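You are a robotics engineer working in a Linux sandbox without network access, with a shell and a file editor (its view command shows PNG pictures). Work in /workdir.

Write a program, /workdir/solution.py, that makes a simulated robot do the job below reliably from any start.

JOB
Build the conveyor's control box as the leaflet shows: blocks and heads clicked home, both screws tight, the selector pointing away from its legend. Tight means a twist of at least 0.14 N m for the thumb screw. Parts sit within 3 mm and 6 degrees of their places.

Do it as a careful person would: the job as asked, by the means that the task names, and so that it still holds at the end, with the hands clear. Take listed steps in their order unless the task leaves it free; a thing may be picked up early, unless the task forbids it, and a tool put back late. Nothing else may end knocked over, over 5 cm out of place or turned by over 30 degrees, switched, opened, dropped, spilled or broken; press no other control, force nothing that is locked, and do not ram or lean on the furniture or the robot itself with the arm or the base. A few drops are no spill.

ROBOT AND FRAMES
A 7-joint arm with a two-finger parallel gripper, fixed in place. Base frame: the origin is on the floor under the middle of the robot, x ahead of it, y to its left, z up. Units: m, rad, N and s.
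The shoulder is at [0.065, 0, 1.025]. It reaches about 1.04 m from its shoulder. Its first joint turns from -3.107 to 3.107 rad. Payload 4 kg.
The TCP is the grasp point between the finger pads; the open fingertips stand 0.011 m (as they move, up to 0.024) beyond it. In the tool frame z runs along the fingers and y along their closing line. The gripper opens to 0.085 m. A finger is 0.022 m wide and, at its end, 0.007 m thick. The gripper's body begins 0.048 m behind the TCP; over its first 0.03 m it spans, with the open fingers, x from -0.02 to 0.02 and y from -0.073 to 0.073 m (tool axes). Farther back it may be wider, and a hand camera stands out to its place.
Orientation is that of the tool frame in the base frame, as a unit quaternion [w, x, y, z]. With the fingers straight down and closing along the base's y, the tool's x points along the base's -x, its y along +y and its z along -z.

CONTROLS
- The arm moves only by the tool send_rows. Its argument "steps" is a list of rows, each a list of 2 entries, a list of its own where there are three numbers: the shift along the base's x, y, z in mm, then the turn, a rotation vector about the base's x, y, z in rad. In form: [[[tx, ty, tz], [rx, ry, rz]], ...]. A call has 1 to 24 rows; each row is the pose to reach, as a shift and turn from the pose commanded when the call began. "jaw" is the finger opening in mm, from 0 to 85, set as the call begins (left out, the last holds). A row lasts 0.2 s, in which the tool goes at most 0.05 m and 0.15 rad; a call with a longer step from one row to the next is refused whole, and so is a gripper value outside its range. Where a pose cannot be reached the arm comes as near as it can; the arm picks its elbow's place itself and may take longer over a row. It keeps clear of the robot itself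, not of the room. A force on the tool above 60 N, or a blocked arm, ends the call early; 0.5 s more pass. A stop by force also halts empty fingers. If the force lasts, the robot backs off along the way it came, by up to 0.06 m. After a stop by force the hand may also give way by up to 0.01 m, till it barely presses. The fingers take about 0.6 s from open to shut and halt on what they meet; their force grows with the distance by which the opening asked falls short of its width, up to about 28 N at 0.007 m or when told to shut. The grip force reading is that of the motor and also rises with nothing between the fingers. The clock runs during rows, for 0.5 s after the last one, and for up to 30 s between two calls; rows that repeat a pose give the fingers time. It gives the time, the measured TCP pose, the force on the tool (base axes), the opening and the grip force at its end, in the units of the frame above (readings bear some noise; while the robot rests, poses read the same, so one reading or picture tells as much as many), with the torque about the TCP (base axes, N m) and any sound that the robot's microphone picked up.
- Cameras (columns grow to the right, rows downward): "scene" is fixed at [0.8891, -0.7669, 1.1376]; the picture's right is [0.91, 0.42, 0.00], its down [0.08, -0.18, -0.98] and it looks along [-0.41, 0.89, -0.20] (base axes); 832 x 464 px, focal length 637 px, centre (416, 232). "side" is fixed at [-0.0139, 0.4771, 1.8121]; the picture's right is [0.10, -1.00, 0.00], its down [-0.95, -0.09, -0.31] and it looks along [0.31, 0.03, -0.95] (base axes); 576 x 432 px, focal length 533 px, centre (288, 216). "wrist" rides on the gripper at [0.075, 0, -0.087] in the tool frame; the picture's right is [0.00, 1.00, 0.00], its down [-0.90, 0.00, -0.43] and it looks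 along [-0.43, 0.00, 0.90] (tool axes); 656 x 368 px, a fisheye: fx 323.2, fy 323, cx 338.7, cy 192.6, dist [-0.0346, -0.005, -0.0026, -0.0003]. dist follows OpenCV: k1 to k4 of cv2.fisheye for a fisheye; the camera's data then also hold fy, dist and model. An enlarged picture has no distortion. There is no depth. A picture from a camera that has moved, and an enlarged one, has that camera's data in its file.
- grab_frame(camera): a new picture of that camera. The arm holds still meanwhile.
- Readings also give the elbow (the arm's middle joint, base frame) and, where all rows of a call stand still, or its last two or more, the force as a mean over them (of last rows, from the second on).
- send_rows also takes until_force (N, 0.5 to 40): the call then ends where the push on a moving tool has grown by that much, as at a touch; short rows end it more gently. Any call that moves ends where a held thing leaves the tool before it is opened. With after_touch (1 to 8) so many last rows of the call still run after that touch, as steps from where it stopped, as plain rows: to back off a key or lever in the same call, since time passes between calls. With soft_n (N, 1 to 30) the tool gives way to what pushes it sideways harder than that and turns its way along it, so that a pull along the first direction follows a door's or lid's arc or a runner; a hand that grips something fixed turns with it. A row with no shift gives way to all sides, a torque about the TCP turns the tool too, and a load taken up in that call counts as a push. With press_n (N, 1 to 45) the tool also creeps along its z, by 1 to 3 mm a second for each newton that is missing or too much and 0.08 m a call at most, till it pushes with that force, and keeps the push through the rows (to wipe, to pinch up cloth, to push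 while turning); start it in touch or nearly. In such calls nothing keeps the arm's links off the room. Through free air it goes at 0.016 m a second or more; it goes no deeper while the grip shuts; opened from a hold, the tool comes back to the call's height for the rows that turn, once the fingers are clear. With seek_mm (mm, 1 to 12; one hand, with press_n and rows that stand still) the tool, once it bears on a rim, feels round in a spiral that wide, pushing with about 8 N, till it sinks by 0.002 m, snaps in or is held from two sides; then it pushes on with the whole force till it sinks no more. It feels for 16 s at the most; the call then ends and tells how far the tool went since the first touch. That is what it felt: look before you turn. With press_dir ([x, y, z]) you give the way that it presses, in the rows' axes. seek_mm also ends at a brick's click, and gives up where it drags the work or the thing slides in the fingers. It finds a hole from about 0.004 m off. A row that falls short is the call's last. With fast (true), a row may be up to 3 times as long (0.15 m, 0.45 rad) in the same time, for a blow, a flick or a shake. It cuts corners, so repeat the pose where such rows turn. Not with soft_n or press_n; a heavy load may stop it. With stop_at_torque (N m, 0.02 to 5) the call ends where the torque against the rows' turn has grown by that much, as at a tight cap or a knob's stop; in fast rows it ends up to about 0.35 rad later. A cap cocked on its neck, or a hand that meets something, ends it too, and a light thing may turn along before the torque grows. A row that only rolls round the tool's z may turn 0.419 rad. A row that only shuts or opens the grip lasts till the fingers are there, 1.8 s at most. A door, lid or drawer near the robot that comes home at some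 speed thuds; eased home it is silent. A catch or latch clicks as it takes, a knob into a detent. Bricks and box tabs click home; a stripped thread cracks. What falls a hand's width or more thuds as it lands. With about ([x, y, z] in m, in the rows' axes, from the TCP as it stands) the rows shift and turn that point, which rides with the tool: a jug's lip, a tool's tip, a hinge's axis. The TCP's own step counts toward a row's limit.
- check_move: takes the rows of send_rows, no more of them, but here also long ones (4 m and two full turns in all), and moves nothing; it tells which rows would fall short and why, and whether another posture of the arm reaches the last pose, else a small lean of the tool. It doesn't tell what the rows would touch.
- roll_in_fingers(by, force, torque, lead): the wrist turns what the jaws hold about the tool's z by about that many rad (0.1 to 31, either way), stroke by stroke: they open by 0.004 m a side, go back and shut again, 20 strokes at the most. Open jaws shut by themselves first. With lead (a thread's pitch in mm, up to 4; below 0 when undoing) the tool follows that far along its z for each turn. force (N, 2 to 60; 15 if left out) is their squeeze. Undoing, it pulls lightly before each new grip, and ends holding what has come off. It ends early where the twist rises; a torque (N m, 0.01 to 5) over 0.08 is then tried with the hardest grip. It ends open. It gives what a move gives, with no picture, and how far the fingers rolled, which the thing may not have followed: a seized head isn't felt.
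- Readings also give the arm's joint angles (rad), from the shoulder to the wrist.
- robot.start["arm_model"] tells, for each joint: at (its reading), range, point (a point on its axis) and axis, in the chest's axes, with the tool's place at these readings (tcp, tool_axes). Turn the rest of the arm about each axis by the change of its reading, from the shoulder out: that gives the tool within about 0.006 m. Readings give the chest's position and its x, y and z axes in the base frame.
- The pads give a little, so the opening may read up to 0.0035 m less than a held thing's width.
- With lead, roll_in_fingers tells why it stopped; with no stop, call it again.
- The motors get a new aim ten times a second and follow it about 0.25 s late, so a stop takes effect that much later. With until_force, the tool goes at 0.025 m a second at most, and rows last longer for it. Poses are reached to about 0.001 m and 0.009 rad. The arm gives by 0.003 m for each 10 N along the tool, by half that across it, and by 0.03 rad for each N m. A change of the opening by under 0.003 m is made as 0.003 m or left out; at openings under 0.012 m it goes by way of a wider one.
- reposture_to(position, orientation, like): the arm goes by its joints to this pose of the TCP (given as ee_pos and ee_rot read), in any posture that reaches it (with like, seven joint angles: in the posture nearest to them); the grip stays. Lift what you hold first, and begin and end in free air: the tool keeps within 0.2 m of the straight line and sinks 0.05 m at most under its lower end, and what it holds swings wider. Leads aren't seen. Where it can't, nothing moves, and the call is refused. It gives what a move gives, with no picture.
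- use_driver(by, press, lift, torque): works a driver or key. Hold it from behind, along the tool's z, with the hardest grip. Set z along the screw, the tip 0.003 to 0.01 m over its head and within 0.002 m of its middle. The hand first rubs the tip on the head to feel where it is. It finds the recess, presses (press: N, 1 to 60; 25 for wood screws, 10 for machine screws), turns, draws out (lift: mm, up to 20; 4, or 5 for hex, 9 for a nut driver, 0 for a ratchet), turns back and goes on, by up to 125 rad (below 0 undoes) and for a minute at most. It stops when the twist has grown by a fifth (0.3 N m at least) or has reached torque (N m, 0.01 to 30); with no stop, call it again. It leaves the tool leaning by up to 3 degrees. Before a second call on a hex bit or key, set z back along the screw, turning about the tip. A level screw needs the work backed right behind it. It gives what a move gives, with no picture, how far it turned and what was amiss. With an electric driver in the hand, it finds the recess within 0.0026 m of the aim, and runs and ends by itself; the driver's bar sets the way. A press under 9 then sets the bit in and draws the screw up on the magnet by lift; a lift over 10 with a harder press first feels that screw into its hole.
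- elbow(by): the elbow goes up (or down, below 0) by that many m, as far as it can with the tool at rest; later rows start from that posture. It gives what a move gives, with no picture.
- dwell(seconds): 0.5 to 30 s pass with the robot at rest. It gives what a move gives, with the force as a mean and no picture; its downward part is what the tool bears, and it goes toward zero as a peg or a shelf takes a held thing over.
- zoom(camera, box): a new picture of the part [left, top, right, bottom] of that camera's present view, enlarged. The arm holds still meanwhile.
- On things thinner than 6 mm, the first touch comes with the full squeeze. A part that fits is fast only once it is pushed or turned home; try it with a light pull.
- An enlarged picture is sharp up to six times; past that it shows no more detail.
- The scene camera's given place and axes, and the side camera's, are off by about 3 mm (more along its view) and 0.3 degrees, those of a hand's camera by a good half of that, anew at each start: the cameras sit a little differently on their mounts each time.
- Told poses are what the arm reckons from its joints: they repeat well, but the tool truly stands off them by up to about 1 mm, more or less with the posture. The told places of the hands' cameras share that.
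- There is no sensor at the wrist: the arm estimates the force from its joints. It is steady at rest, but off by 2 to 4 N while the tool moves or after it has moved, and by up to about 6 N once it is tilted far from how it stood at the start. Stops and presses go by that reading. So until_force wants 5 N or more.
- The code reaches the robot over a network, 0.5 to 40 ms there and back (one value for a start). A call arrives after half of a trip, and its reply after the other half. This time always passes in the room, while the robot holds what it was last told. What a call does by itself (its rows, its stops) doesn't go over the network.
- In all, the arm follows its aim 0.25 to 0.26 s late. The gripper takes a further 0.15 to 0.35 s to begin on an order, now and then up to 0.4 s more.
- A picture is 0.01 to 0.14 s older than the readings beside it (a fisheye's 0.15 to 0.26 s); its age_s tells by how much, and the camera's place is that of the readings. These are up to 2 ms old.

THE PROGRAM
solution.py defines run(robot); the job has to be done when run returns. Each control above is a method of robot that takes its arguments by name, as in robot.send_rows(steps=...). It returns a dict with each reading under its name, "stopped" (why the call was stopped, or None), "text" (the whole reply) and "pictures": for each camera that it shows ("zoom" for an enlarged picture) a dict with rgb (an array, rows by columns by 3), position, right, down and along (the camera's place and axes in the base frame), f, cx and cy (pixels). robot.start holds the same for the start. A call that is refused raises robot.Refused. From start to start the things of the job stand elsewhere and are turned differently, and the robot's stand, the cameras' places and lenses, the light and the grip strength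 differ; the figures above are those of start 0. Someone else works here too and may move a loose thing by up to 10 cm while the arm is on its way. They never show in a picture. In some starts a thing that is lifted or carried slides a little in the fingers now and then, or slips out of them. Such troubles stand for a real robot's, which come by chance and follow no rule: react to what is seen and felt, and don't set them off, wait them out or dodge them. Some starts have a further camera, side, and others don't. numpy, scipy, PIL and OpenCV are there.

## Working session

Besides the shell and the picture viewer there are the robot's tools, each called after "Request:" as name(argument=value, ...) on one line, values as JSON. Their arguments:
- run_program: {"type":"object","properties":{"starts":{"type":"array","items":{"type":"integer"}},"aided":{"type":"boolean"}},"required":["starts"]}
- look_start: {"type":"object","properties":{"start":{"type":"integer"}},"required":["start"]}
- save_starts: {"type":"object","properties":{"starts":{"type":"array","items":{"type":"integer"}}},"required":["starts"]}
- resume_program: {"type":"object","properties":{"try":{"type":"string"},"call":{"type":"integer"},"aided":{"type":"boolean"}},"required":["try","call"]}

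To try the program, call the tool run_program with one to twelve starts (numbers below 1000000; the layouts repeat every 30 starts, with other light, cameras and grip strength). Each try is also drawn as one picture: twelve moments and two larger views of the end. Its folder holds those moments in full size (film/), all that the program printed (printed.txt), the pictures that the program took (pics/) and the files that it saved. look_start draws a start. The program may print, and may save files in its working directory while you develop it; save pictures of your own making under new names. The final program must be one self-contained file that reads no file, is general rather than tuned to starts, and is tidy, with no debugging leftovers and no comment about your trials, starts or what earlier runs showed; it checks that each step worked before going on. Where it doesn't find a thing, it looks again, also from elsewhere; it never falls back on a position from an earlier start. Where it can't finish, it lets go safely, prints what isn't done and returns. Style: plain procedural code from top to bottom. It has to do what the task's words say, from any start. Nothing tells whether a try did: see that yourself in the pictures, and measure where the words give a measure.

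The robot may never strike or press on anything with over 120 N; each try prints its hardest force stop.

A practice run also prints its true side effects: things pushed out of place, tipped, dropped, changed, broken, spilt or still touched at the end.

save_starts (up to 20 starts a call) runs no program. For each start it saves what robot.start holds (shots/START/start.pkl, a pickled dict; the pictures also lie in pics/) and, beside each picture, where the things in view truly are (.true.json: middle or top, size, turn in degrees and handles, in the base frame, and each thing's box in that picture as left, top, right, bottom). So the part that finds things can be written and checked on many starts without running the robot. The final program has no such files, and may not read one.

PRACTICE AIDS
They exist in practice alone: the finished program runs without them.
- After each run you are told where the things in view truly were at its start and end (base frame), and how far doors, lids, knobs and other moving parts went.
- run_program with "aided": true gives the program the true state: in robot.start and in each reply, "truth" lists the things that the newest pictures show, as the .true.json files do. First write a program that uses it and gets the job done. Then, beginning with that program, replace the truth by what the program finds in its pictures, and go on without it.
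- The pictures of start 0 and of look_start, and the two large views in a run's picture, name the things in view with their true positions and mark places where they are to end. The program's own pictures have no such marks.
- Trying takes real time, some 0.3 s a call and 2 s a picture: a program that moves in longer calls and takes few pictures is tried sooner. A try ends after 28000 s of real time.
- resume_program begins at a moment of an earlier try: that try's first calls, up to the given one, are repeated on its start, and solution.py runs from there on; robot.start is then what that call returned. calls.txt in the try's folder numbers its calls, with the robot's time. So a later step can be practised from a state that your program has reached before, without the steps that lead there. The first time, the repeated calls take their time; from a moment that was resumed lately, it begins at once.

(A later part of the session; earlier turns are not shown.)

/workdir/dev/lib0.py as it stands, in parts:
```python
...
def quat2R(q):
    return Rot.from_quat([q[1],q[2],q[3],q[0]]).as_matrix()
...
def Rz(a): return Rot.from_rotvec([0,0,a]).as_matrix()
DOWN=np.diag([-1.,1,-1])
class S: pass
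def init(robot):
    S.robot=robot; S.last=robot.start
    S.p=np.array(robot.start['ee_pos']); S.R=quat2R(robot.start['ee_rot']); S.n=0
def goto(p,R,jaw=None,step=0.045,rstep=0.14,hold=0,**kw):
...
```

Request:
run_program(starts=[0], aided=true)

```text
start 0: the program ran to its end; ended at 4 s after 7 calls; force stops 0; side effects: none; picture: runs/003_start0/film.png
truly, at the start (base frame, m): control box base middle [0.239, 0.456, 0.771], turned 41.0 degrees; control box cover middle [0.657, 0.274, 0.769], turned -45.0 degrees; green legend plate middle [0.244, 0.599, 0.745], turned 100.0 degrees; white legend plate middle [0.193, 0.83, 0.742], turned 47.0 degrees; yellow legend plate middle [0.088, 0.726, 0.742], turned 143.0 degrees; green contact block middle [0.171, 0.615, 0.756], turned -136.0 degrees; lamp block middle [0.405, 0.385, 0.756], turned -6.0 degrees; green contact block middle [0.42, 0.548, 0.756], turned -117.0 degrees; green contact block middle [0.417, 0.289, 0.756], turned 173.0 degrees; red contact block middle [0.424, 0.614, 0.756], turned 107.0 degrees; red contact block middle [0.091, 0.523, 0.756], turned -76.0 degrees; terminal block middle [-0.005, 0.659, 0.754], turned 165.0 degrees; thumb screw middle [0.507, 0.405, 0.754], turned -68.0 degrees; thumb screw middle [0.443, 0.456, 0.754], turned 73.0 degrees; green button head middle [0.618, 0.43, 0.754], turned 82.0 degrees; selector head middle [0.481, 0.095, 0.761], turned -77.0 degrees
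truly, at the end (base frame, m): control box base middle [0.239, 0.456, 0.771], turned 41.0 degrees; control box cover middle [0.657, 0.274, 0.769], turned -45.0 degrees; green legend plate middle [0.244, 0.599, 0.745], turned 100.0 degrees; white legend plate middle [0.193, 0.83, 0.742], turned 47.0 degrees; yellow legend plate middle [0.088, 0.726, 0.742], turned 143.0 degrees; green contact block middle [0.171, 0.615, 0.756], turned -136.0 degrees; lamp block middle [0.405, 0.385, 0.756], turned -6.0 degrees; green contact block middle [0.42, 0.548, 0.756], turned -117.0 degrees; green contact block middle [0.417, 0.289, 0.756], turned 173.0 degrees; red contact block middle [0.424, 0.614, 0.756], turned 107.0 degrees; red contact block middle [0.091, 0.523, 0.756], turned -76.0 degrees; terminal block middle [-0.005, 0.659, 0.754], turned 165.0 degrees; thumb screw middle [0.507, 0.405, 0.754], turned -68.0 degrees; thumb screw middle [0.443, 0.456, 0.754], turned 73.0 degrees; green button head middle [0.618, 0.43, 0.754], turned 82.0 degrees; selector head middle [0.481, 0.095, 0.761], turned -77.0 degrees
2.22 times; it has an f, cx and cy of its own
{'position': array([-0.0139,  0.4771,  1.8121]), 'right': array([ 0.097 , -0.9953,  0.    ]), 'down': array([-0.9471, -0.0923, -0.3075]), 'along': array([ 0.306 ,  0.0298, -0.9516]), 'f': 1181.6, 'cx': 505.1, 'cy': 478.5, 'age_s': 0.032, 'rgb': (432, 576, 3)}
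2.90 times; it has an f, cx and cy of its own
clock: 2.4
ee_pos: [0.3303, 0.5, 0.9997]
ee_rot: [-0.003, -0.383, 0.924, -0.001]
ft_force: [-0.6, -0.8, -0.9]
wrist_torque: [-0.04, -0.07, -0.13]
finger_gap: 0.0853
grasp_force: 0.0
joint angles: [1.077, 0.663, 0.009, 1.058, -0.007, 1.424, 2.861]
elbow: [0.188, 0.225, 1.356]
joints allow a turn about the tool's z of: [6.283, -0.349]
chest position: [-0.0, -0.0, 1.0247]
chest axes: [[1.0, -0.0001, 0.0], [0.0001, 1.0, 0.0], [0.0, 0.0, 1.0]]
[] ['stopped', 'text', 'clock', 'ee_pos', 'ee_rot', 'ft_force', 'wrist_torque', 'finger_gap', 'grasp_force', 'joint angles', 'elbow', "joints allow a turn about the tool's z of", 'chest position', 'chest axes', 'truth', 'pictures']
taken
clock: 3.8
ee_pos: [0.4506, 0.58, 1.0006]
ee_rot: [0.228, -0.371, 0.895, 0.095]
ft_force: [0.6, 0.5, -1.8]
wrist_torque: [-0.06, -0.02, -0.17]
finger_gap: 0.0853
grasp_force: 0.1
joint angles: [1.063, 0.644, 0.068, 1.215, 0.096, 0.799, 2.859]
elbow: [0.1879, 0.2182, 1.361]
joints allow a turn about the tool's z of: [6.283, -0.698]
chest position: [-0.0, -0.0, 1.0247]
chest axes: [[1.0, 0.0, 0.0], [0.0, 1.0, 0.0], [0.0, 0.0, 1.0]]
1.72 times; it has an f, cx and cy of its own
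{'position': array([0.374 , 0.5042, 1.0419]), 'right': array([-7.074e-01,  7.068e-01,  5.000e-04]), 'down': array([0.4143, 0.414 , 0.8106]), 'along': array([ 0.5727,  0.5737, -0.5856]), 'f': 557.3, 'cx': 354.4, 'cy': 346.5, 'age_s': 0.178, 'rgb': (656, 656, 3)}
```

```bash
cd /workdir; ls -R runs/003_start0; cat runs/003_start0/calls.txt
```

```text
runs/003_start0:
calls.txt
film
film.png
pics
printed.txt
solution.py

runs/003_start0/film:
00_0s.png
01_0s.png
02_0s.png
03_0s.png
04_0s.png
05_0s.png
06_4s.png
07_4s.png
08_4s.png
09_4s.png
10_4s.png
11_4s.png

runs/003_start0/pics:
000_scene.json
000_scene.png
000_side.json
000_side.png
000_wrist.json
000_wrist.png
001_zoom.json
001_zoom.png
002_zoom.json
002_zoom.png
004_wrist.json
004_wrist.png
006_wrist.json
006_wrist.png
007_zoom.json
007_zoom.png
1 0.1 s zoom
2 0.1 s zoom
3 2.4 s send_rows
4 2.4 s grab_frame
5 3.8 s send_rows
6 3.8 s grab_frame
7 3.8 s zoom
```

View /workdir/runs/003_start0/pics/007_zoom.png

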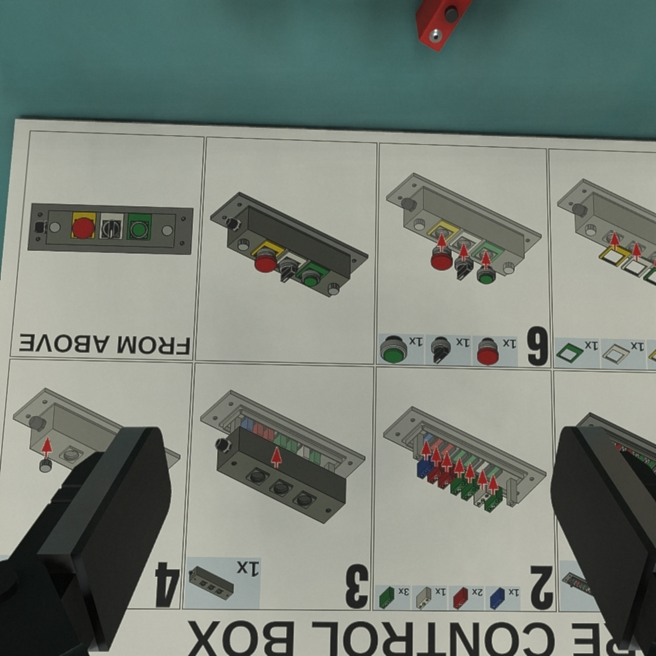

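View /workdir/runs/003_start0/pics/004_wrist.png

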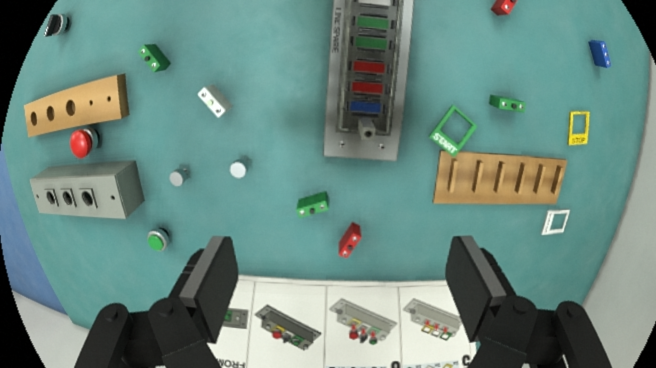

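```bash
cd /workdir; cat >> dev/lib0.py <<'EOF'

def project(cam,P):
    P=np.atleast_2d(P)-cam['position']
    x=P@cam['right']; y=P@cam['down']; z=P@cam['along']
    if cam.get('model')=='fisheye':
        r=np.hypot(x,y); th=np.arctan2(r,z); k=cam['dist']
        td=th*(1+k[0]*th**2+k[1]*th**4+k[2]*th**6+k[3]*th**8)
        s=td/np.maximum(r,1e-12)
        return np.stack([cam['f']*x*s+cam['cx'],cam['fy']*y*s+cam['cy']],-1)
    return np.stack([cam['f']*x/z+cam['cx'],cam['f']*y/z+cam['cy']],-1)
def wristcam():
    c=dict(S.robot.start['pictures']['wrist']); R=quat2R(S.last['ee_rot']); p=np.array(S.last['ee_pos'])
    c['position']=p+R@[0.075,0,-0.087]; c['right']=R@[0,1,0]; c['down']=R@[-0.9026,0,-0.4305]; c['along']=R@[-0.4305,0,0.9026]
    return c
def zoom_at(P,half=55):
    u,v=project(wristcam(),P)[0]
    u=np.clip(u,half,656-half); v=np.clip(v,half,368-half)
    r=S.robot.zoom(camera='wrist',box=[int(u-half),int(v-half),int(u+half),int(v+half)])
    return r
EOF
cat dev/lib0.py > solution.py; cat >> solution.py <<'EOF'

def run(robot):
    init(robot)
    R2=Rz(np.radians(45))@Rot.from_rotvec([0,-0.5,0]).as_matrix()@DOWN
    r=goto([0.44,0.57,1.04],R2)
    r=robot.grab_frame(camera='wrist')
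    for v in (165,240):
        for u in (190,275,360,445):
            r=robot.zoom(camera='wrist',box=[u-50,v-50,u+50,v+50]); print(r['text'])
EOF
```

```text
(no output)
```

Request:
run_program(starts=[0])

```text
start 0: the program ran to its end; ended at 3 s after 10 calls; force stops 0; side effects: none; picture: runs/004_start0/film.png
truly, at the start (base frame, m): control box base middle [0.239, 0.456, 0.771], turned 41.0 degrees; control box cover middle [0.657, 0.274, 0.769], turned -45.0 degrees; green legend plate middle [0.244, 0.599, 0.745], turned 100.0 degrees; white legend plate middle [0.193, 0.83, 0.742], turned 47.0 degrees; yellow legend plate middle [0.088, 0.726, 0.742], turned 143.0 degrees; green contact block middle [0.171, 0.615, 0.756], turned -136.0 degrees; lamp block middle [0.405, 0.385, 0.756], turned -6.0 degrees; green contact block middle [0.42, 0.548, 0.756], turned -117.0 degrees; green contact block middle [0.417, 0.289, 0.756], turned 173.0 degrees; red contact block middle [0.424, 0.614, 0.756], turned 107.0 degrees; red contact block middle [0.091, 0.523, 0.756], turned -76.0 degrees; terminal block middle [-0.005, 0.659, 0.754], turned 165.0 degrees; thumb screw middle [0.507, 0.405, 0.754], turned -68.0 degrees; thumb screw middle [0.443, 0.456, 0.754], turned 73.0 degrees; green button head middle [0.618, 0.43, 0.754], turned 82.0 degrees; selector head middle [0.481, 0.095, 0.761], turned -77.0 degrees
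truly, at the end (base frame, m): control box base middle [0.239, 0.456, 0.771], turned 41.0 degrees; control box cover middle [0.657, 0.274, 0.769], turned -45.0 degrees; green legend plate middle [0.244, 0.599, 0.745], turned 100.0 degrees; white legend plate middle [0.193, 0.83, 0.742], turned 47.0 degrees; yellow legend plate middle [0.088, 0.726, 0.742], turned 143.0 degrees; green contact block middle [0.171, 0.615, 0.756], turned -136.0 degrees; lamp block middle [0.405, 0.385, 0.756], turned -6.0 degrees; green contact block middle [0.42, 0.548, 0.756], turned -117.0 degrees; green contact block middle [0.417, 0.289, 0.756], turned 173.0 degrees; red contact block middle [0.424, 0.614, 0.756], turned 107.0 degrees; red contact block middle [0.091, 0.523, 0.756], turned -76.0 degrees; terminal block middle [-0.005, 0.659, 0.754], turned 165.0 degrees; thumb screw middle [0.507, 0.405, 0.754], turned -68.0 degrees; thumb screw middle [0.443, 0.456, 0.754], turned 73.0 degrees; green button head middle [0.618, 0.43, 0.754], turned 82.0 degrees; selector head middle [0.481, 0.095, 0.761], turned -77.0 degrees
4.80 times; it has an f, cx and cy of its own
6.06 times; it has an f, cx and cy of its own
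6.33 times; it has an f, cx and cy of its own
5.52 times; it has an f, cx and cy of its own
4.65 times; it has an f, cx and cy of its own
5.96 times; it has an f, cx and cy of its own
6.22 times; it has an f, cx and cy of its own
5.40 times; it has an f, cx and cy of its own
```

```bash
cd /workdir; cat > dev/mont.py <<'EOF'
import sys,cv2,numpy as np,argparse
a=argparse.ArgumentParser(); a.add_argument('out'); a.add_argument('files',nargs='+'); a.add_argument('-c',type=int,default=3); a.add_argument('-w',type=int,default=656); a.add_argument('-r',action='store_true')
a=a.parse_args()
ims=[]
for f in a.files:
    im=cv2.imread(f)
    if a.r: im=im[::-1,::-1].copy()
    im=cv2.resize(im,(a.w,int(im.shape[0]*a.w/im.shape[1])),interpolation=cv2.INTER_AREA)
    cv2.putText(im,f.split('/')[-1][:-4],(3,14),0,0.5,(0,255,255),1)
    ims.append(im)
H=max(i.shape[0] for i in ims)
ims=[np.vstack([i,np.zeros((H-i.shape[0],a.w,3),np.uint8)]) for i in ims]
while len(ims)%a.c: ims.append(np.zeros_like(ims[0]))
cv2.imwrite(a.out,np.vstack([np.hstack(ims[i:i+a.c]) for i in range(0,len(ims),a.c)]))
EOF
python3 dev/mont.py pics/leaf.png $(ls runs/004_start0/pics/*zoom.png | tac) -c 4 -w 500 -r
```

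```text
(no output)
```

View /workdir/pics/leaf.png

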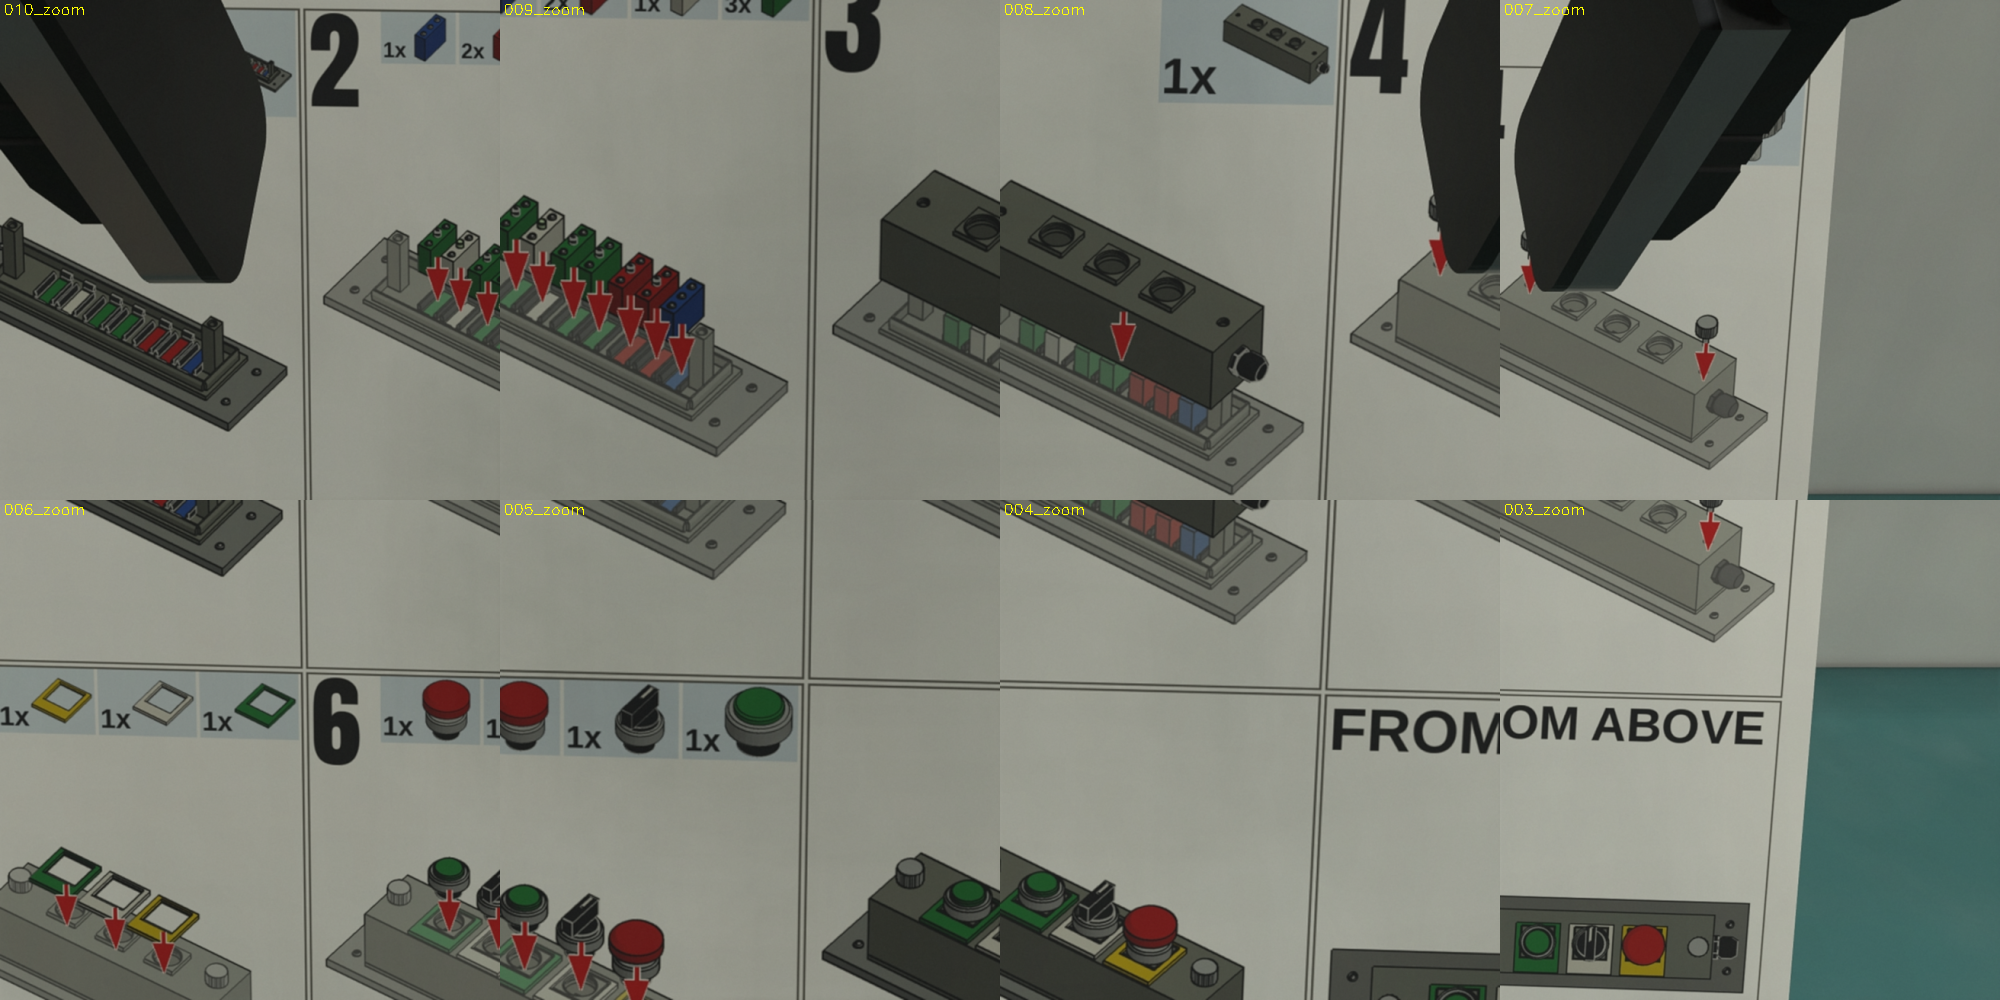

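```bash
cd /workdir; cat dev/lib0.py > solution.py; cat >> solution.py <<'EOF'

def campose(P,dist,yaw,pitch):
    # camera looking at P from the distance dist; pitch = the tool's lean (0: fingers down)
    R=Rz(np.radians(yaw))@Rot.from_rotvec([0,-np.radians(pitch),0]).as_matrix()@DOWN
    d=R@np.array([-np.sin(0.25),0,np.cos(0.25)])
    c=np.array(P)-d*dist
    return c-R@[0.075,0,-0.087],R
def look(P,dist,yaw,pitch,half=55):
    p,R=campose(P,dist,yaw,pitch)
    if np.linalg.norm(p-S.p)>0.08:
        goto([S.p[0],S.p[1],max(S.p[2],0.9)],S.R); goto([p[0],p[1],max(p[2],0.9)],R)
    r=goto(p,R,hold=2); 
    r=zoom_at(P,half); print(r['text'],P, S.last['joint angles'])
def run(robot):
    init(robot)
    ax=np.array([np.cos(np.radians(41)),np.sin(np.radians(41)),0])
    B=np.array([0.239,0.456,0.76])
    for t in (-0.09,0,0.09):
        look(B+t*ax,0.17,41,-14,half=100)
    for t in (-0.07,0.07):
        look(B+t*ax,0.20,-49,25,half=100)
    look([0.171,0.615,0.756],0.17,20,25)
    look([0.405,0.385,0.756],0.17,20,25)
    look([-0.005,0.659,0.754],0.17,20,25)
    look([0.244,0.599,0.745],0.17,20,25)
    look([0.507,0.405,0.754],0.17,20,30)
    look([0.443,0.456,0.754],0.17,20,30)
    look([0.618,0.43,0.754],0.17,20,30)
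    look([0.481,0.095,0.761],0.17,20,30)
    look([0.57,0.265,0.761],0.17,20,30)
    C=np.array([0.657,0.274,0.79]); ax=np.array([np.cos(np.radians(-45)),np.sin(np.radians(-45)),0])
    for t in (-0.06,0.06):
        look(C+t*ax,0.17,45,-14,half=100)
    look(C,0.17,45,25,half=100)
EOF
```

```text
(no output)
```

Request:
run_program(starts=[0])

```text
start 0: the program ran to its end; ended at 71 s after 68 calls; force stops 0; side effects: none; picture: runs/005_start0/film.png
truly, at the start (base frame, m): control box base middle [0.239, 0.456, 0.771], turned 41.0 degrees; control box cover middle [0.657, 0.274, 0.769], turned -45.0 degrees; green legend plate middle [0.244, 0.599, 0.745], turned 100.0 degrees; white legend plate middle [0.193, 0.83, 0.742], turned 47.0 degrees; yellow legend plate middle [0.088, 0.726, 0.742], turned 143.0 degrees; green contact block middle [0.171, 0.615, 0.756], turned -136.0 degrees; lamp block middle [0.405, 0.385, 0.756], turned -6.0 degrees; green contact block middle [0.42, 0.548, 0.756], turned -117.0 degrees; green contact block middle [0.417, 0.289, 0.756], turned 173.0 degrees; red contact block middle [0.424, 0.614, 0.756], turned 107.0 degrees; red contact block middle [0.091, 0.523, 0.756], turned -76.0 degrees; terminal block middle [-0.005, 0.659, 0.754], turned 165.0 degrees; thumb screw middle [0.507, 0.405, 0.754], turned -68.0 degrees; thumb screw middle [0.443, 0.456, 0.754], turned 73.0 degrees; green button head middle [0.618, 0.43, 0.754], turned 82.0 degrees; selector head middle [0.481, 0.095, 0.761], turned -77.0 degrees
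truly, at the end (base frame, m): control box base middle [0.239, 0.456, 0.771], turned 41.0 degrees; control box cover middle [0.657, 0.274, 0.769], turned -45.0 degrees; green legend plate middle [0.244, 0.599, 0.745], turned 100.0 degrees; white legend plate middle [0.193, 0.83, 0.742], turned 47.0 degrees; yellow legend plate middle [0.088, 0.726, 0.742], turned 143.0 degrees; green contact block middle [0.171, 0.615, 0.756], turned -136.0 degrees; lamp block middle [0.405, 0.385, 0.756], turned -6.0 degrees; green contact block middle [0.42, 0.548, 0.756], turned -117.0 degrees; green contact block middle [0.417, 0.289, 0.756], turned 173.0 degrees; red contact block middle [0.424, 0.614, 0.756], turned 107.0 degrees; red contact block middle [0.091, 0.523, 0.756], turned -76.0 degrees; terminal block middle [-0.005, 0.659, 0.754], turned 165.0 degrees; thumb screw middle [0.507, 0.405, 0.754], turned -68.0 degrees; thumb screw middle [0.443, 0.456, 0.754], turned 73.0 degrees; green button head middle [0.618, 0.43, 0.754], turned 82.0 degrees; selector head middle [0.481, 0.095, 0.761], turned -77.0 degrees
2.84 times; it has an f, cx and cy of its own [0.17107614 0.39695469 0.76      ] [0.988, 0.771, -0.297, 1.536, 0.101, 1.077, 2.576]
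2.84 times; it has an f, cx and cy of its own [0.239 0.456 0.76 ] [0.963, 0.93, -0.288, 1.178, 0.133, 1.281, 2.642]
2.84 times; it has an f, cx and cy of its own [0.30692386 0.51504531 0.76      ] [0.977, 1.157, -0.265, 0.658, 0.15, 1.571, 2.726]
2.83 times; it has an f, cx and cy of its own [0.18617033 0.41007587 0.76      ] [1.667, 0.724, 0.243, 1.52, 0.171, 1.216, 0.749]
2.83 times; it has an f, cx and cy of its own [0.29182967 0.50192413 0.76      ] [1.47, 0.951, 0.258, 1.031, 0.157, 1.422, 0.951]
5.56 times; it has an f, cx and cy of its own [0.171, 0.615, 0.756] [1.623, 0.845, 0.058, 1.346, 0.49, 0.871, 1.595]
5.57 times; it has an f, cx and cy of its own [0.405, 0.385, 0.756] [1.105, 0.565, 0.155, 1.976, 0.611, 0.304, 1.944]
5.57 times; it has an f, cx and cy of its own [-0.005, 0.659, 0.754] [1.871, 1.009, 0.005, 0.99, 0.471, 1.166, 1.428]
5.57 times; it has an f, cx and cy of its own [0.244, 0.599, 0.745] [1.485, 0.834, 0.038, 1.415, 0.532, 0.766, 1.662]
5.56 times; it has an f, cx and cy of its own [0.507, 0.405, 0.754] [0.974, 0.672, 0.152, 1.812, 0.674, 0.262, 1.991]
5.57 times; it has an f, cx and cy of its own [0.443, 0.456, 0.754] [1.183, 0.682, 0.199, 1.792, 0.668, 0.337, 1.836]
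5.57 times; it has an f, cx and cy of its own [0.618, 0.43, 0.754] [0.724, 0.829, -0.038, 1.445, 0.553, 0.436, 2.29]
5.57 times; it has an f, cx and cy of its own [0.481, 0.095, 0.761] [0.166, 0.408, 0.03, 2.407, 0.545, -0.218, 2.782]
5.59 times; it has an f, cx and cy of its own [0.57, 0.265, 0.761] [0.534, 0.595, 0.003, 1.951, 0.862, 0.12, 2.122]
2.95 times; it has an f, cx and cy of its own [0.61457359 0.31642641 0.79      ] [0.335, 1.276, -1.114, 0.562, 1.045, 1.688, 3.011]
1.94 times; it has an f, cx and cy of its own [0.69942641 0.23157359 0.79      ] [0.312, 1.419, -1.714, 0.522, 1.632, 1.871, 3.005]
2.00 times; it has an f, cx and cy of its own [0.657 0.274 0.79 ] [-0.202, 1.501, -1.806, 1.841, 1.901, 1.412, 2.18]
```

```bash
cd /workdir; F=($(ls runs/005_start0/pics/*zoom.png)); python3 dev/mont.py pics/a.png ${F[@]:0:6} -c 3;  python3 dev/mont.py pics/b.png ${F[@]:6:8} -c 4 -w 500 -r; python3 dev/mont.py pics/c.png ${F[@]:14:3} -c 3
```

```text
(no output)
```

View /workdir/pics/a.png

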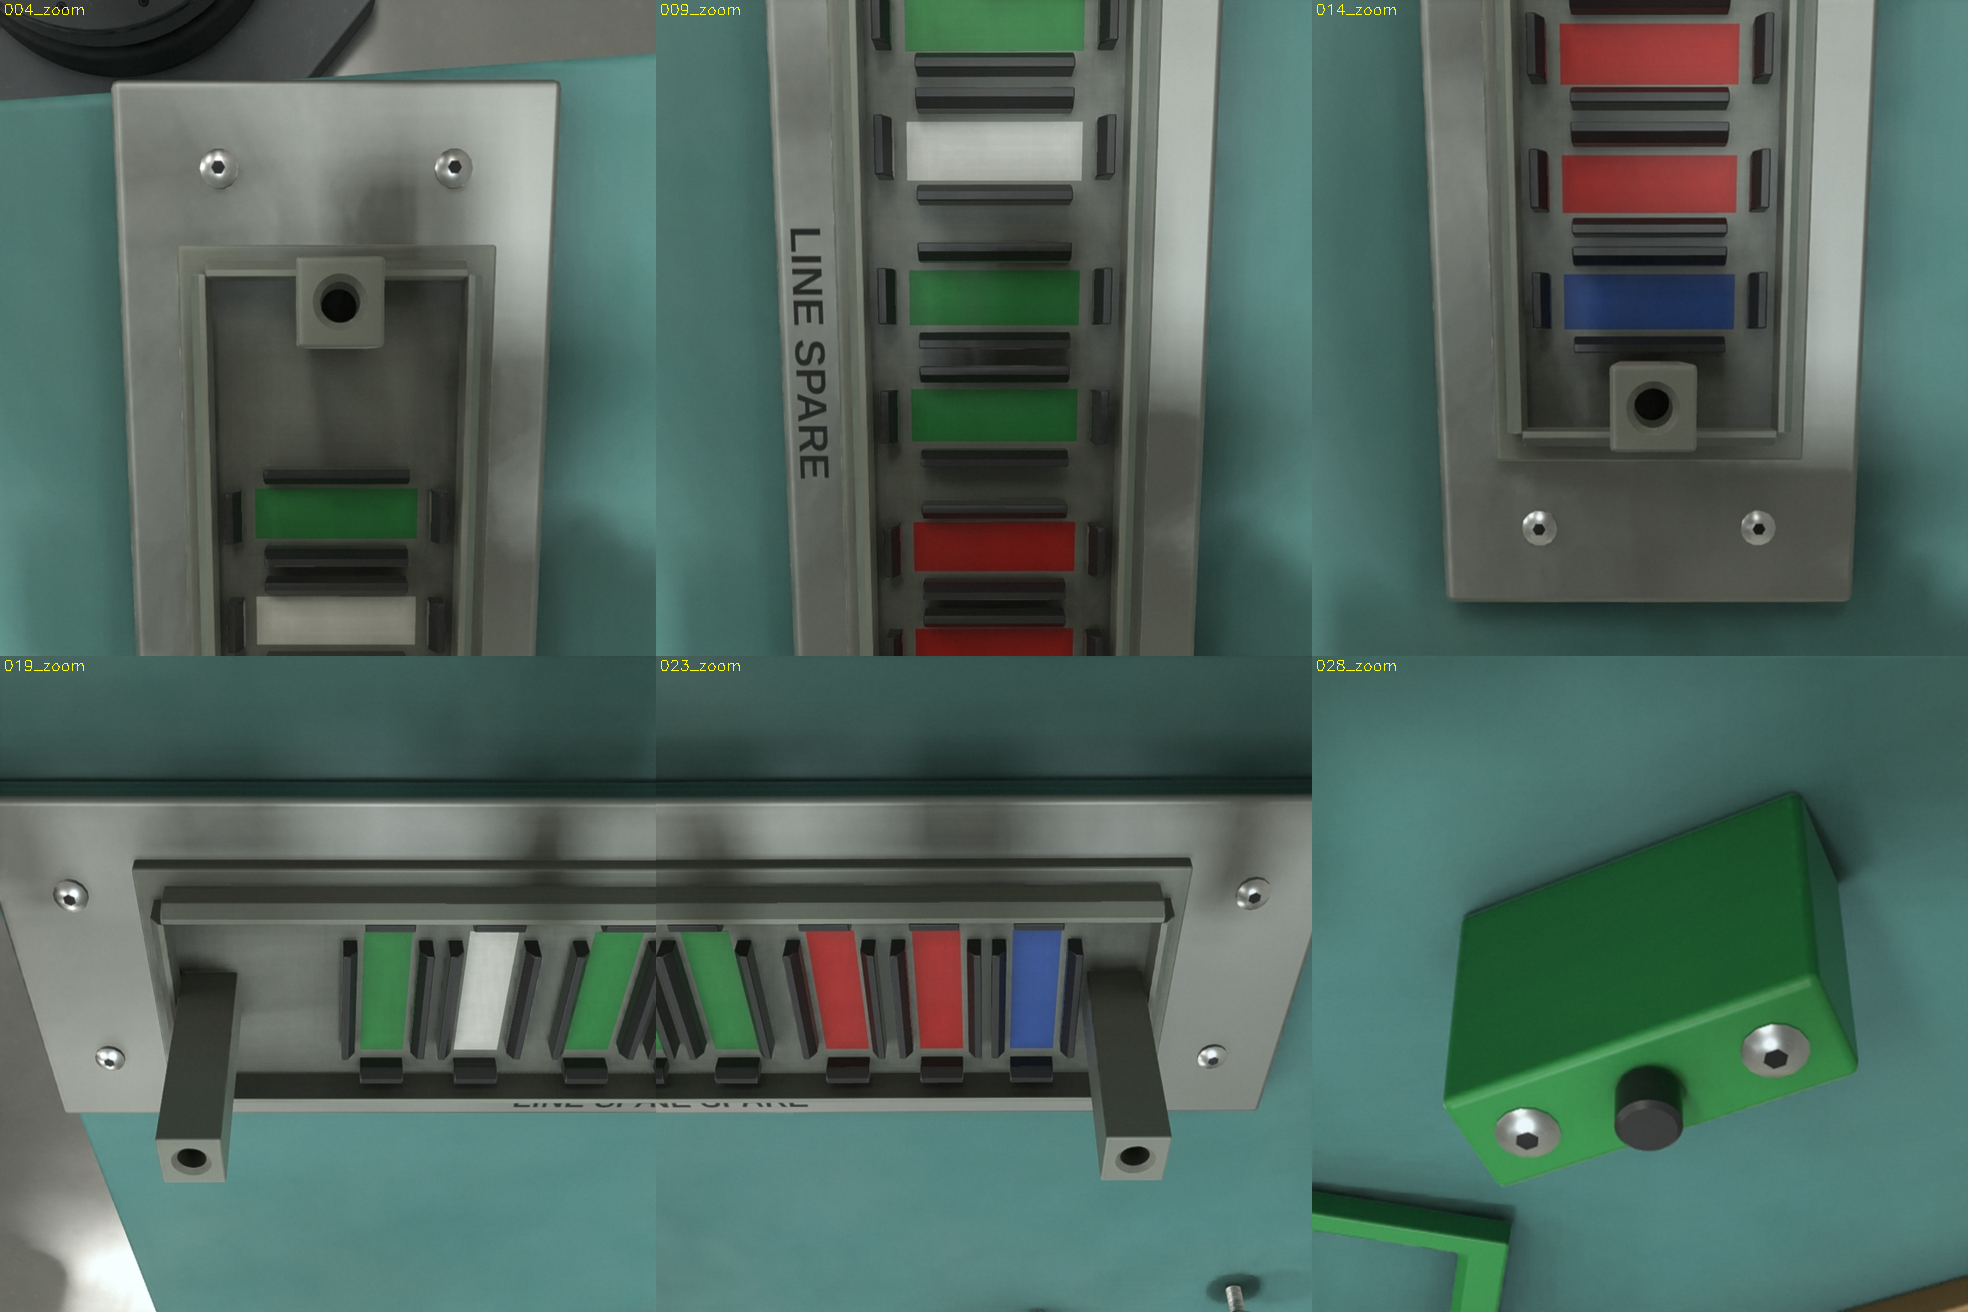

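View /workdir/pics/b.png

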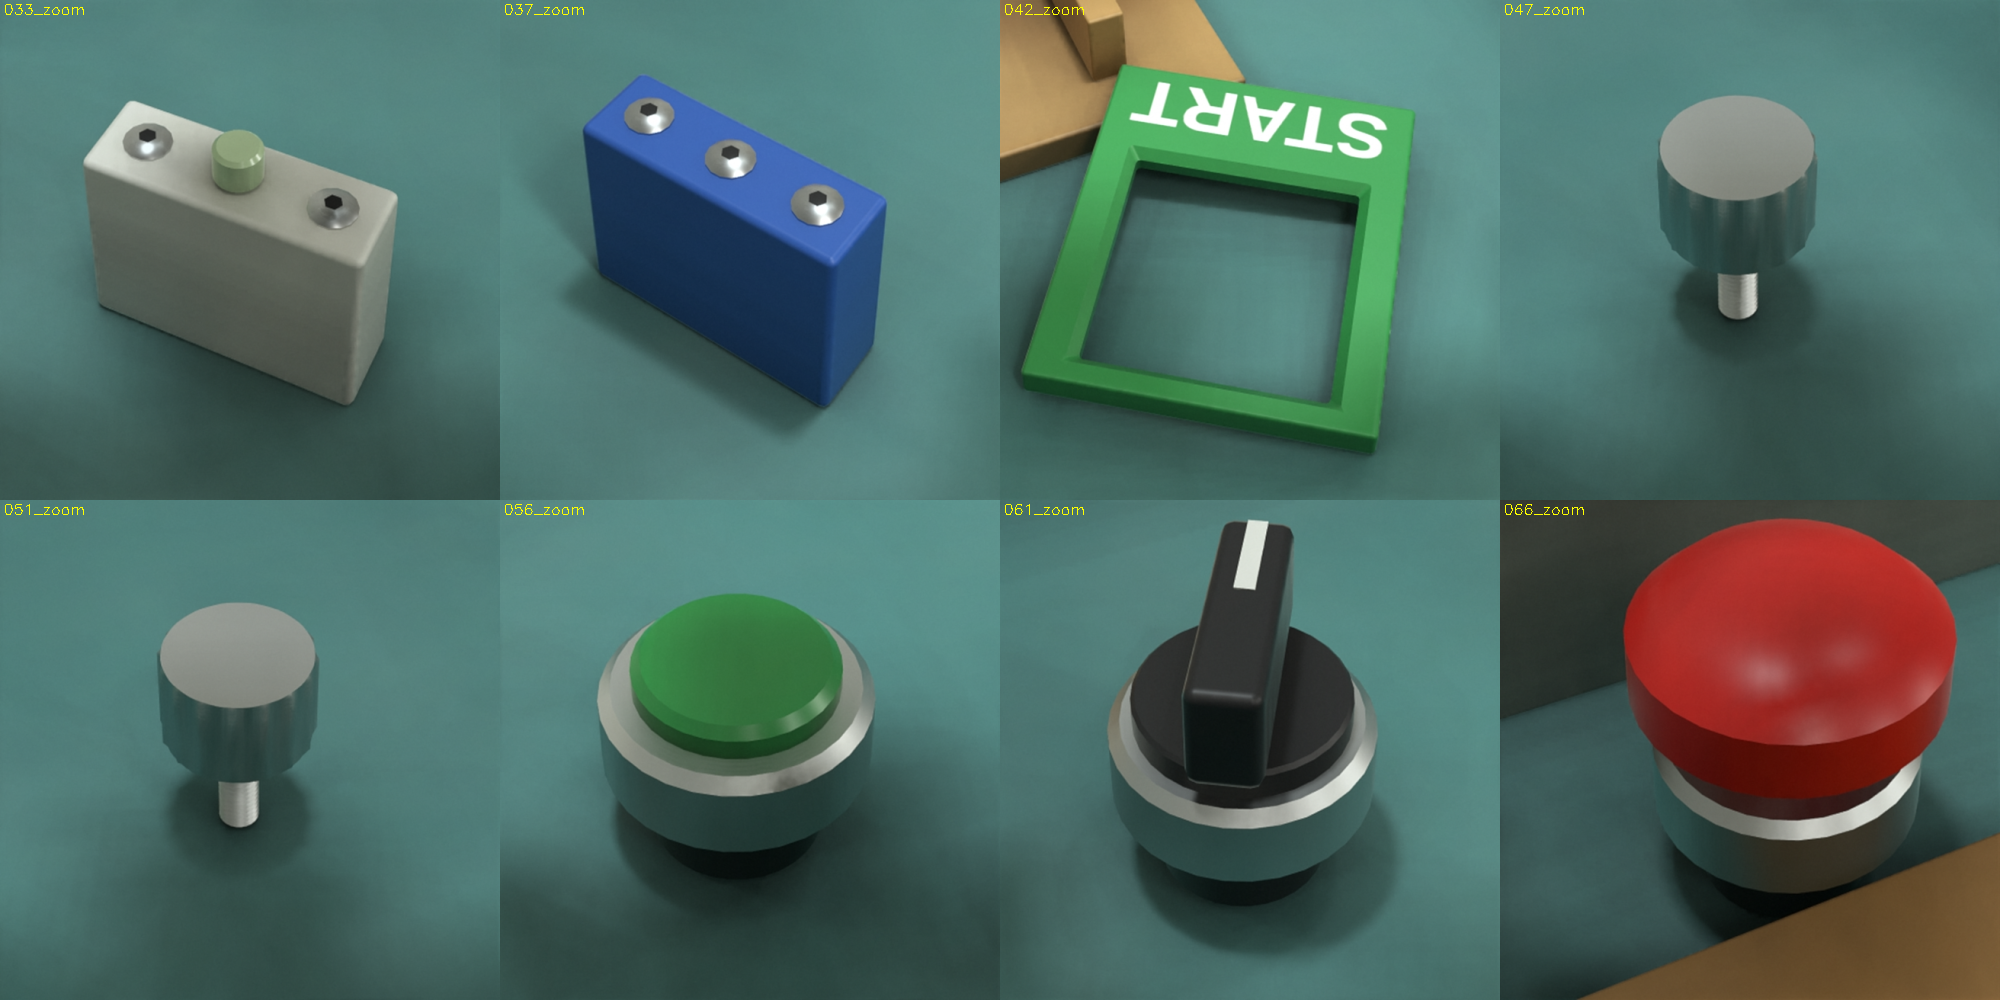

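View /workdir/pics/c.png

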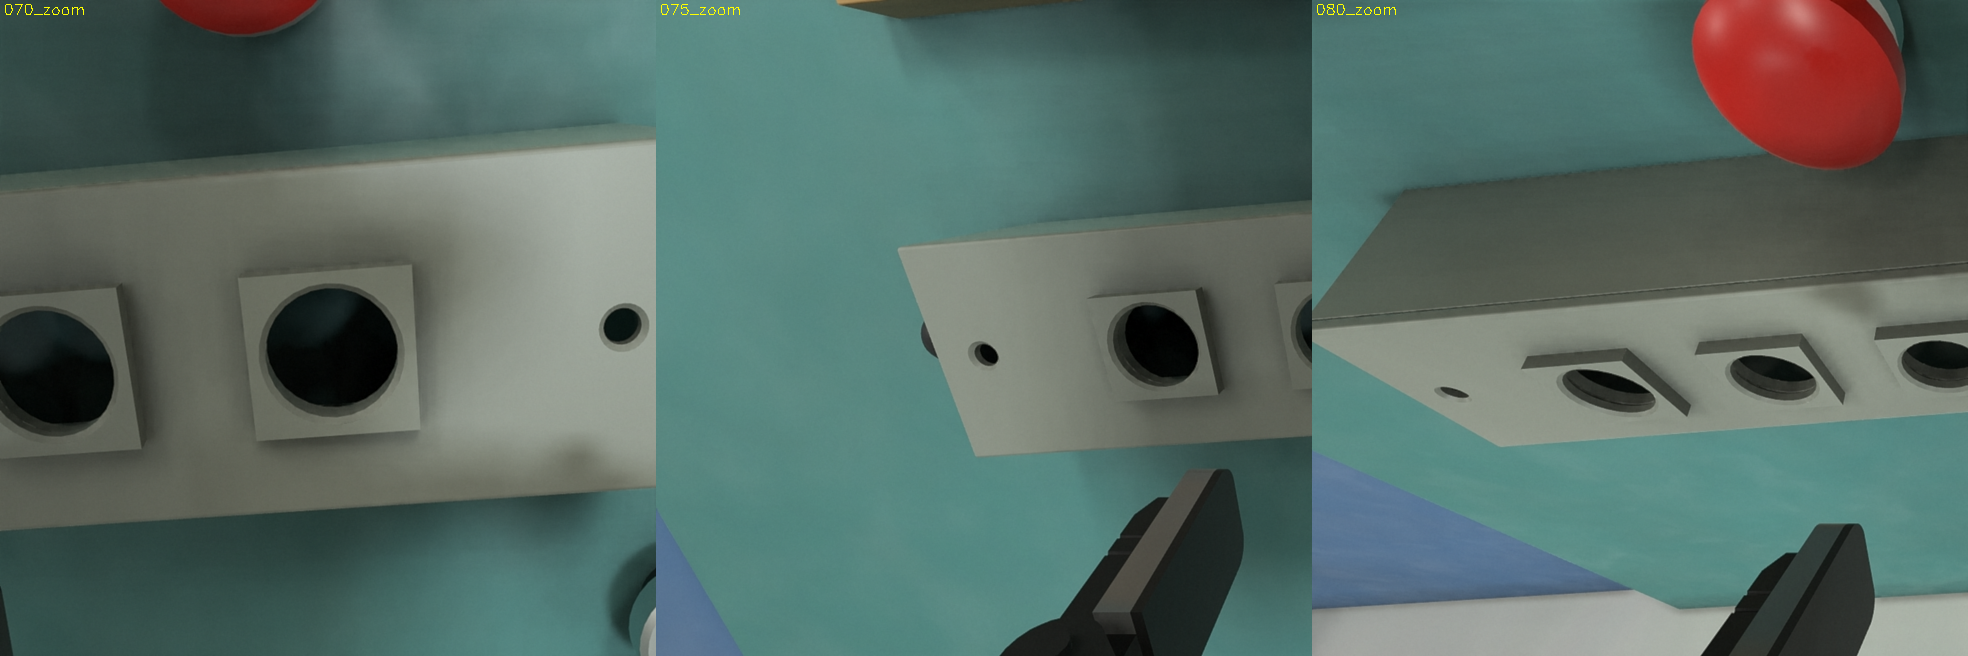

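```bash
cd /workdir; cat > dev/tri.py <<'EOF'
import json,numpy as np
def cam(run,n): 
    c=json.load(open(f'runs/{run}/pics/{n:03d}_zoom.json')); return c
def ray(c,u,v):
    d=np.array(c['along'])+np.array(c['right'])*(u-c['cx'])/c['f']+np.array(c['down'])*(v-c['cy'])/c['f']
    return np.array(c['position']),d/np.linalg.norm(d)
def tri(run,obs):
    A=np.zeros((3,3));b=np.zeros(3);rs=[]
    for n,u,v in obs:
        o,d=ray(cam(run,n),u,v); M=np.eye(3)-np.outer(d,d); A+=M;b+=M@o; rs.append((o,M))
    P=np.linalg.solve(A,b); return P,max(np.linalg.norm(M@(P-o)) for o,M in rs)
def loc(P,c,yaw):
    a=np.radians(yaw); R=np.array([[np.cos(a),-np.sin(a),0],[np.sin(a),np.cos(a),0],[0,0,1]])
    return np.round((P-np.array(c))@R*1000,1)
def onz(run,n,u,v,z):
    o,d=ray(cam(run,n),u,v); return o+d*(z-o[2])/d[2]
if __name__=='__main__':
    run='005_start0'; C=[0.239,0.456,0.74]
    pts={'hexA':[(4,454,167),(19,69,243)],'hexB':[(4,218,167),(19,110,405)],'step':[(4,496,245),(19,133,211)],
    'post1':[(4,384,257),(19,156,483)],'post2':[(4,384,347),(19,225,483)],'post3':[(4,296,257),(19,164,525)],'post4':[(4,297,348),(19,227,525)],
    'green1':[(4,255,489),(19,360,393)],'green2':[(4,257,538),(19,408,393)],
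    'hexC':[(14,446,528),(23,595,240)],'hexD':[(14,227,528),(23,557,403)],'step2':[(14,490,459),(23,536,209)],
    'postb1':[(14,384,363),(23,446,481)],'postb2':[(14,384,450),(23,515,479)],'postb3':[(14,299,451),(23,506,523)],
    'blue1':[(14,252,275),(23,354,392)],'blue2':[(14,253,329),(23,402,392)],
    'lip':[(4,468,275),(19,163,258)],'guide':[(4,409,472),(19,349,296)]}
    for k,o in pts.items():
        P,e=tri(run,o); print(k,loc(P,C,41),round(e*1000,1))
    for n,us in [(4,[(255,489),(417,489),(257,538),(257,597)]),(9,[(250,51),(251,122),(427,122),(252,181),(254,270),(255,325),(256,389),(257,441),(259,522),(259,571),(260,629)]),(14,[(248,24),(249,84),(250,155),(251,212),(252,275),(253,329),(422,329)])]:
        print(n,[tuple(loc(onz(run,n,u,v,0.752),C,41)[:2]) for u,v in us])
EOF
python3 dev/tri.py | sed 's/np.float64//g'; ls -la --time-style=full-iso runs/005_start0 runs/004_start0 | head -20; python3 -c "
import pickle
for s in range(30):
    d=pickle.load(open(f'shots/{s}/start.pkl','rb')); print(s,d['joint angles'])"
```

```text
hexA [-123.4   23.2   11.1] 0.8
hexB [-123.2  -20.3   10.9] 1.0
step [-109.3   31.2   12.5] 1.0
post1 [-102.2    7.6   62.6] 1.0
post2 [-90.1   7.8  62.6] 1.3
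post3 [-102.3   -4.1   62.4] 0.9
post4 [-90.3  -4.   62.4] 0.9
green1 [-63.7 -14.   13.3] 0.9
green2 [-53.2 -13.8  13.2] 1.5
hexC [123.5  24.5  11.3] 0.4
hexD [123.9 -19.1  11.2] 0.7
step2 [109.7  32.4  13.3] 0.6
postb1 [90.7  8.6 62.8] 0.5
postb2 [102.8   8.8  62.5] 0.7
postb3 [103.   -3.   62.7] 0.7
blue1 [ 75.5 -13.2  14. ] 0.7
blue2 [ 85.9 -13.   14.4] 1.3
lip [-103.4   25.3   19.2] 1.0
guide [-67.3  15.6  17.5] 1.2
4 [((-64.3), (-14.0)), ((-64.4), (17.8)), ((-54.5), (-13.7)), ((-42.4), (-13.8))]
9 [((-54.1), (-13.9)), ((-42.2), (-13.9)), ((-42.2), (18.2)), ((-32.0), (-13.8)), ((-16.2), (-13.7)), ((-6.2), (-13.6)), ((5.8), (-13.6)), ((15.8), (-13.5)), ((31.9), (-13.4)), ((41.9), (-13.5)), ((54.0), (-13.4))]
14 [((31.6), (-13.6)), ((41.5), (-13.5)), ((53.6), (-13.5)), ((63.5), (-13.5)), ((74.7), (-13.5)), ((84.6), (-13.4)), ((84.5), (18.6))]
runs/004_start0:
total 772
drwxr-xr-x 4 agent agent   4096 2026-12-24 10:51:25.288810883 +0000 .
drwxr-xr-x 5 agent agent   4096 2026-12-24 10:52:16.500810883 +0000 ..
-rw-r--r-- 1 agent agent    142 1970-01-01 00:00:00.000000000 +0000 calls.txt
drwxr-xr-x 2 agent agent   4096 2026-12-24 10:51:25.276810883 +0000 film
-rw-r--r-- 1 agent agent 761147 1970-01-01 00:00:00.000000000 +0000 film.png
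drwxr-xr-x 2 agent agent   4096 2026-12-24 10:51:20.333335242 +0000 pics
-rw-r--r-- 1 agent agent    368 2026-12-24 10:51:20.356810883 +0000 printed.txt
-rw-r--r-- 1 agent agent   2512 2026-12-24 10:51:09.139574596 +0000 solution.py

runs/005_start0:
total 1160
drwxr-xr-x 4 agent agent    4096 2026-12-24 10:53:28.748810883 +0000 .
drwxr-xr-x 5 agent agent    4096 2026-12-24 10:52:16.500810883 +0000 ..
-rw-r--r-- 1 agent agent    1256 1970-01-01 00:00:00.000000000 +0000 calls.txt
drwxr-xr-x 2 agent agent    4096 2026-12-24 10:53:28.700810883 +0000 film
-rw-r--r-- 1 agent agent 1155781 1970-01-01 00:00:00.000000000 +0000 film.png
drwxr-xr-x 2 agent agent    4096 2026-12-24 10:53:21.985356723 +0000 pics
-rw-r--r-- 1 agent agent    2078 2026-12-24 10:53:22.020810883 +0000 printed.txt
0 [1.623, 0.15, 0.003, 1.562, 0.0, 1.426, 1.52]
1 [0.349, 0.538, 0.763, 1.487, -0.38, 1.269, -2.688]
2 [0.639, 0.155, -0.126, 1.599, 0.019, 1.389, 2.375]
3 [1.616, 0.354, 0.049, 1.395, -0.016, 1.389, 1.573]
4 [0.721, 0.316, -0.033, 1.361, 0.01, 1.464, 2.388]
5 [-0.541, 0.433, -1.129, 1.559, 0.396, 1.403, 2.522]
6 [0.511, 0.291, -0.239, 1.625, 0.072, 1.234, 2.377]
7 [1.593, 0.346, -0.148, 1.588, 0.054, 1.211, 1.389]
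8 [-0.386, 0.447, 0.435, 1.23, -0.183, 1.503, -2.346]
9 [-0.047, 0.396, -0.703, 1.494, 0.26, 1.346, 2.464]
10 [-0.183, 0.311, -0.822, 1.496, 0.229, 1.435, 2.498]
11 [0.033, 0.293, -0.613, 1.527, 0.169, 1.377, 2.484]
12 [1.194, 0.297, 0.0, 1.405, 0.0, 1.44, 1.946]
13 [0.578, 0.291, -0.178, 1.632, 0.054, 1.222, 2.374]
14 [-0.229, 0.482, 0.562, 1.344, -0.255, 1.388, -2.356]
15 [0.267, 0.48, -0.431, 1.283, 0.195, 1.419, 2.459]
16 [0.829, 0.304, -0.033, 1.641, 0.01, 1.196, 2.276]
17 [1.318, 0.298, 0.106, 1.389, -0.031, 1.456, 1.93]
18 [0.098, 0.396, -0.592, 1.571, 0.23, 1.244, 2.412]
19 [-0.033, 0.237, -0.637, 1.623, 0.145, 1.328, 2.517]
20 [1.424, 0.342, -0.061, 1.403, 0.021, 1.398, 1.656]
21 [-0.155, 0.51, 0.55, 1.443, -0.267, 1.267, -2.405]
22 [-0.82, 0.757, -1.667, 1.538, 0.757, 1.66, 2.344]
23 [-0.705, 0.248, 0.08, 1.475, -0.019, 1.421, -2.356]
24 [0.251, 0.531, 0.763, 1.464, -0.374, 1.293, -2.597]
25 [-0.654, 0.412, -1.1, 1.546, 0.37, 1.41, 2.669]
26 [1.136, 0.478, 0.003, 1.417, -0.002, 1.246, 2.011]
27 [1.018, 0.291, -0.012, 1.522, 0.003, 1.326, 2.112]
28 [1.482, 0.347, -0.037, 1.414, 0.014, 1.379, 1.623]
29 [0.407, 0.393, -0.291, 1.337, 0.112, 1.428, 2.449]
```

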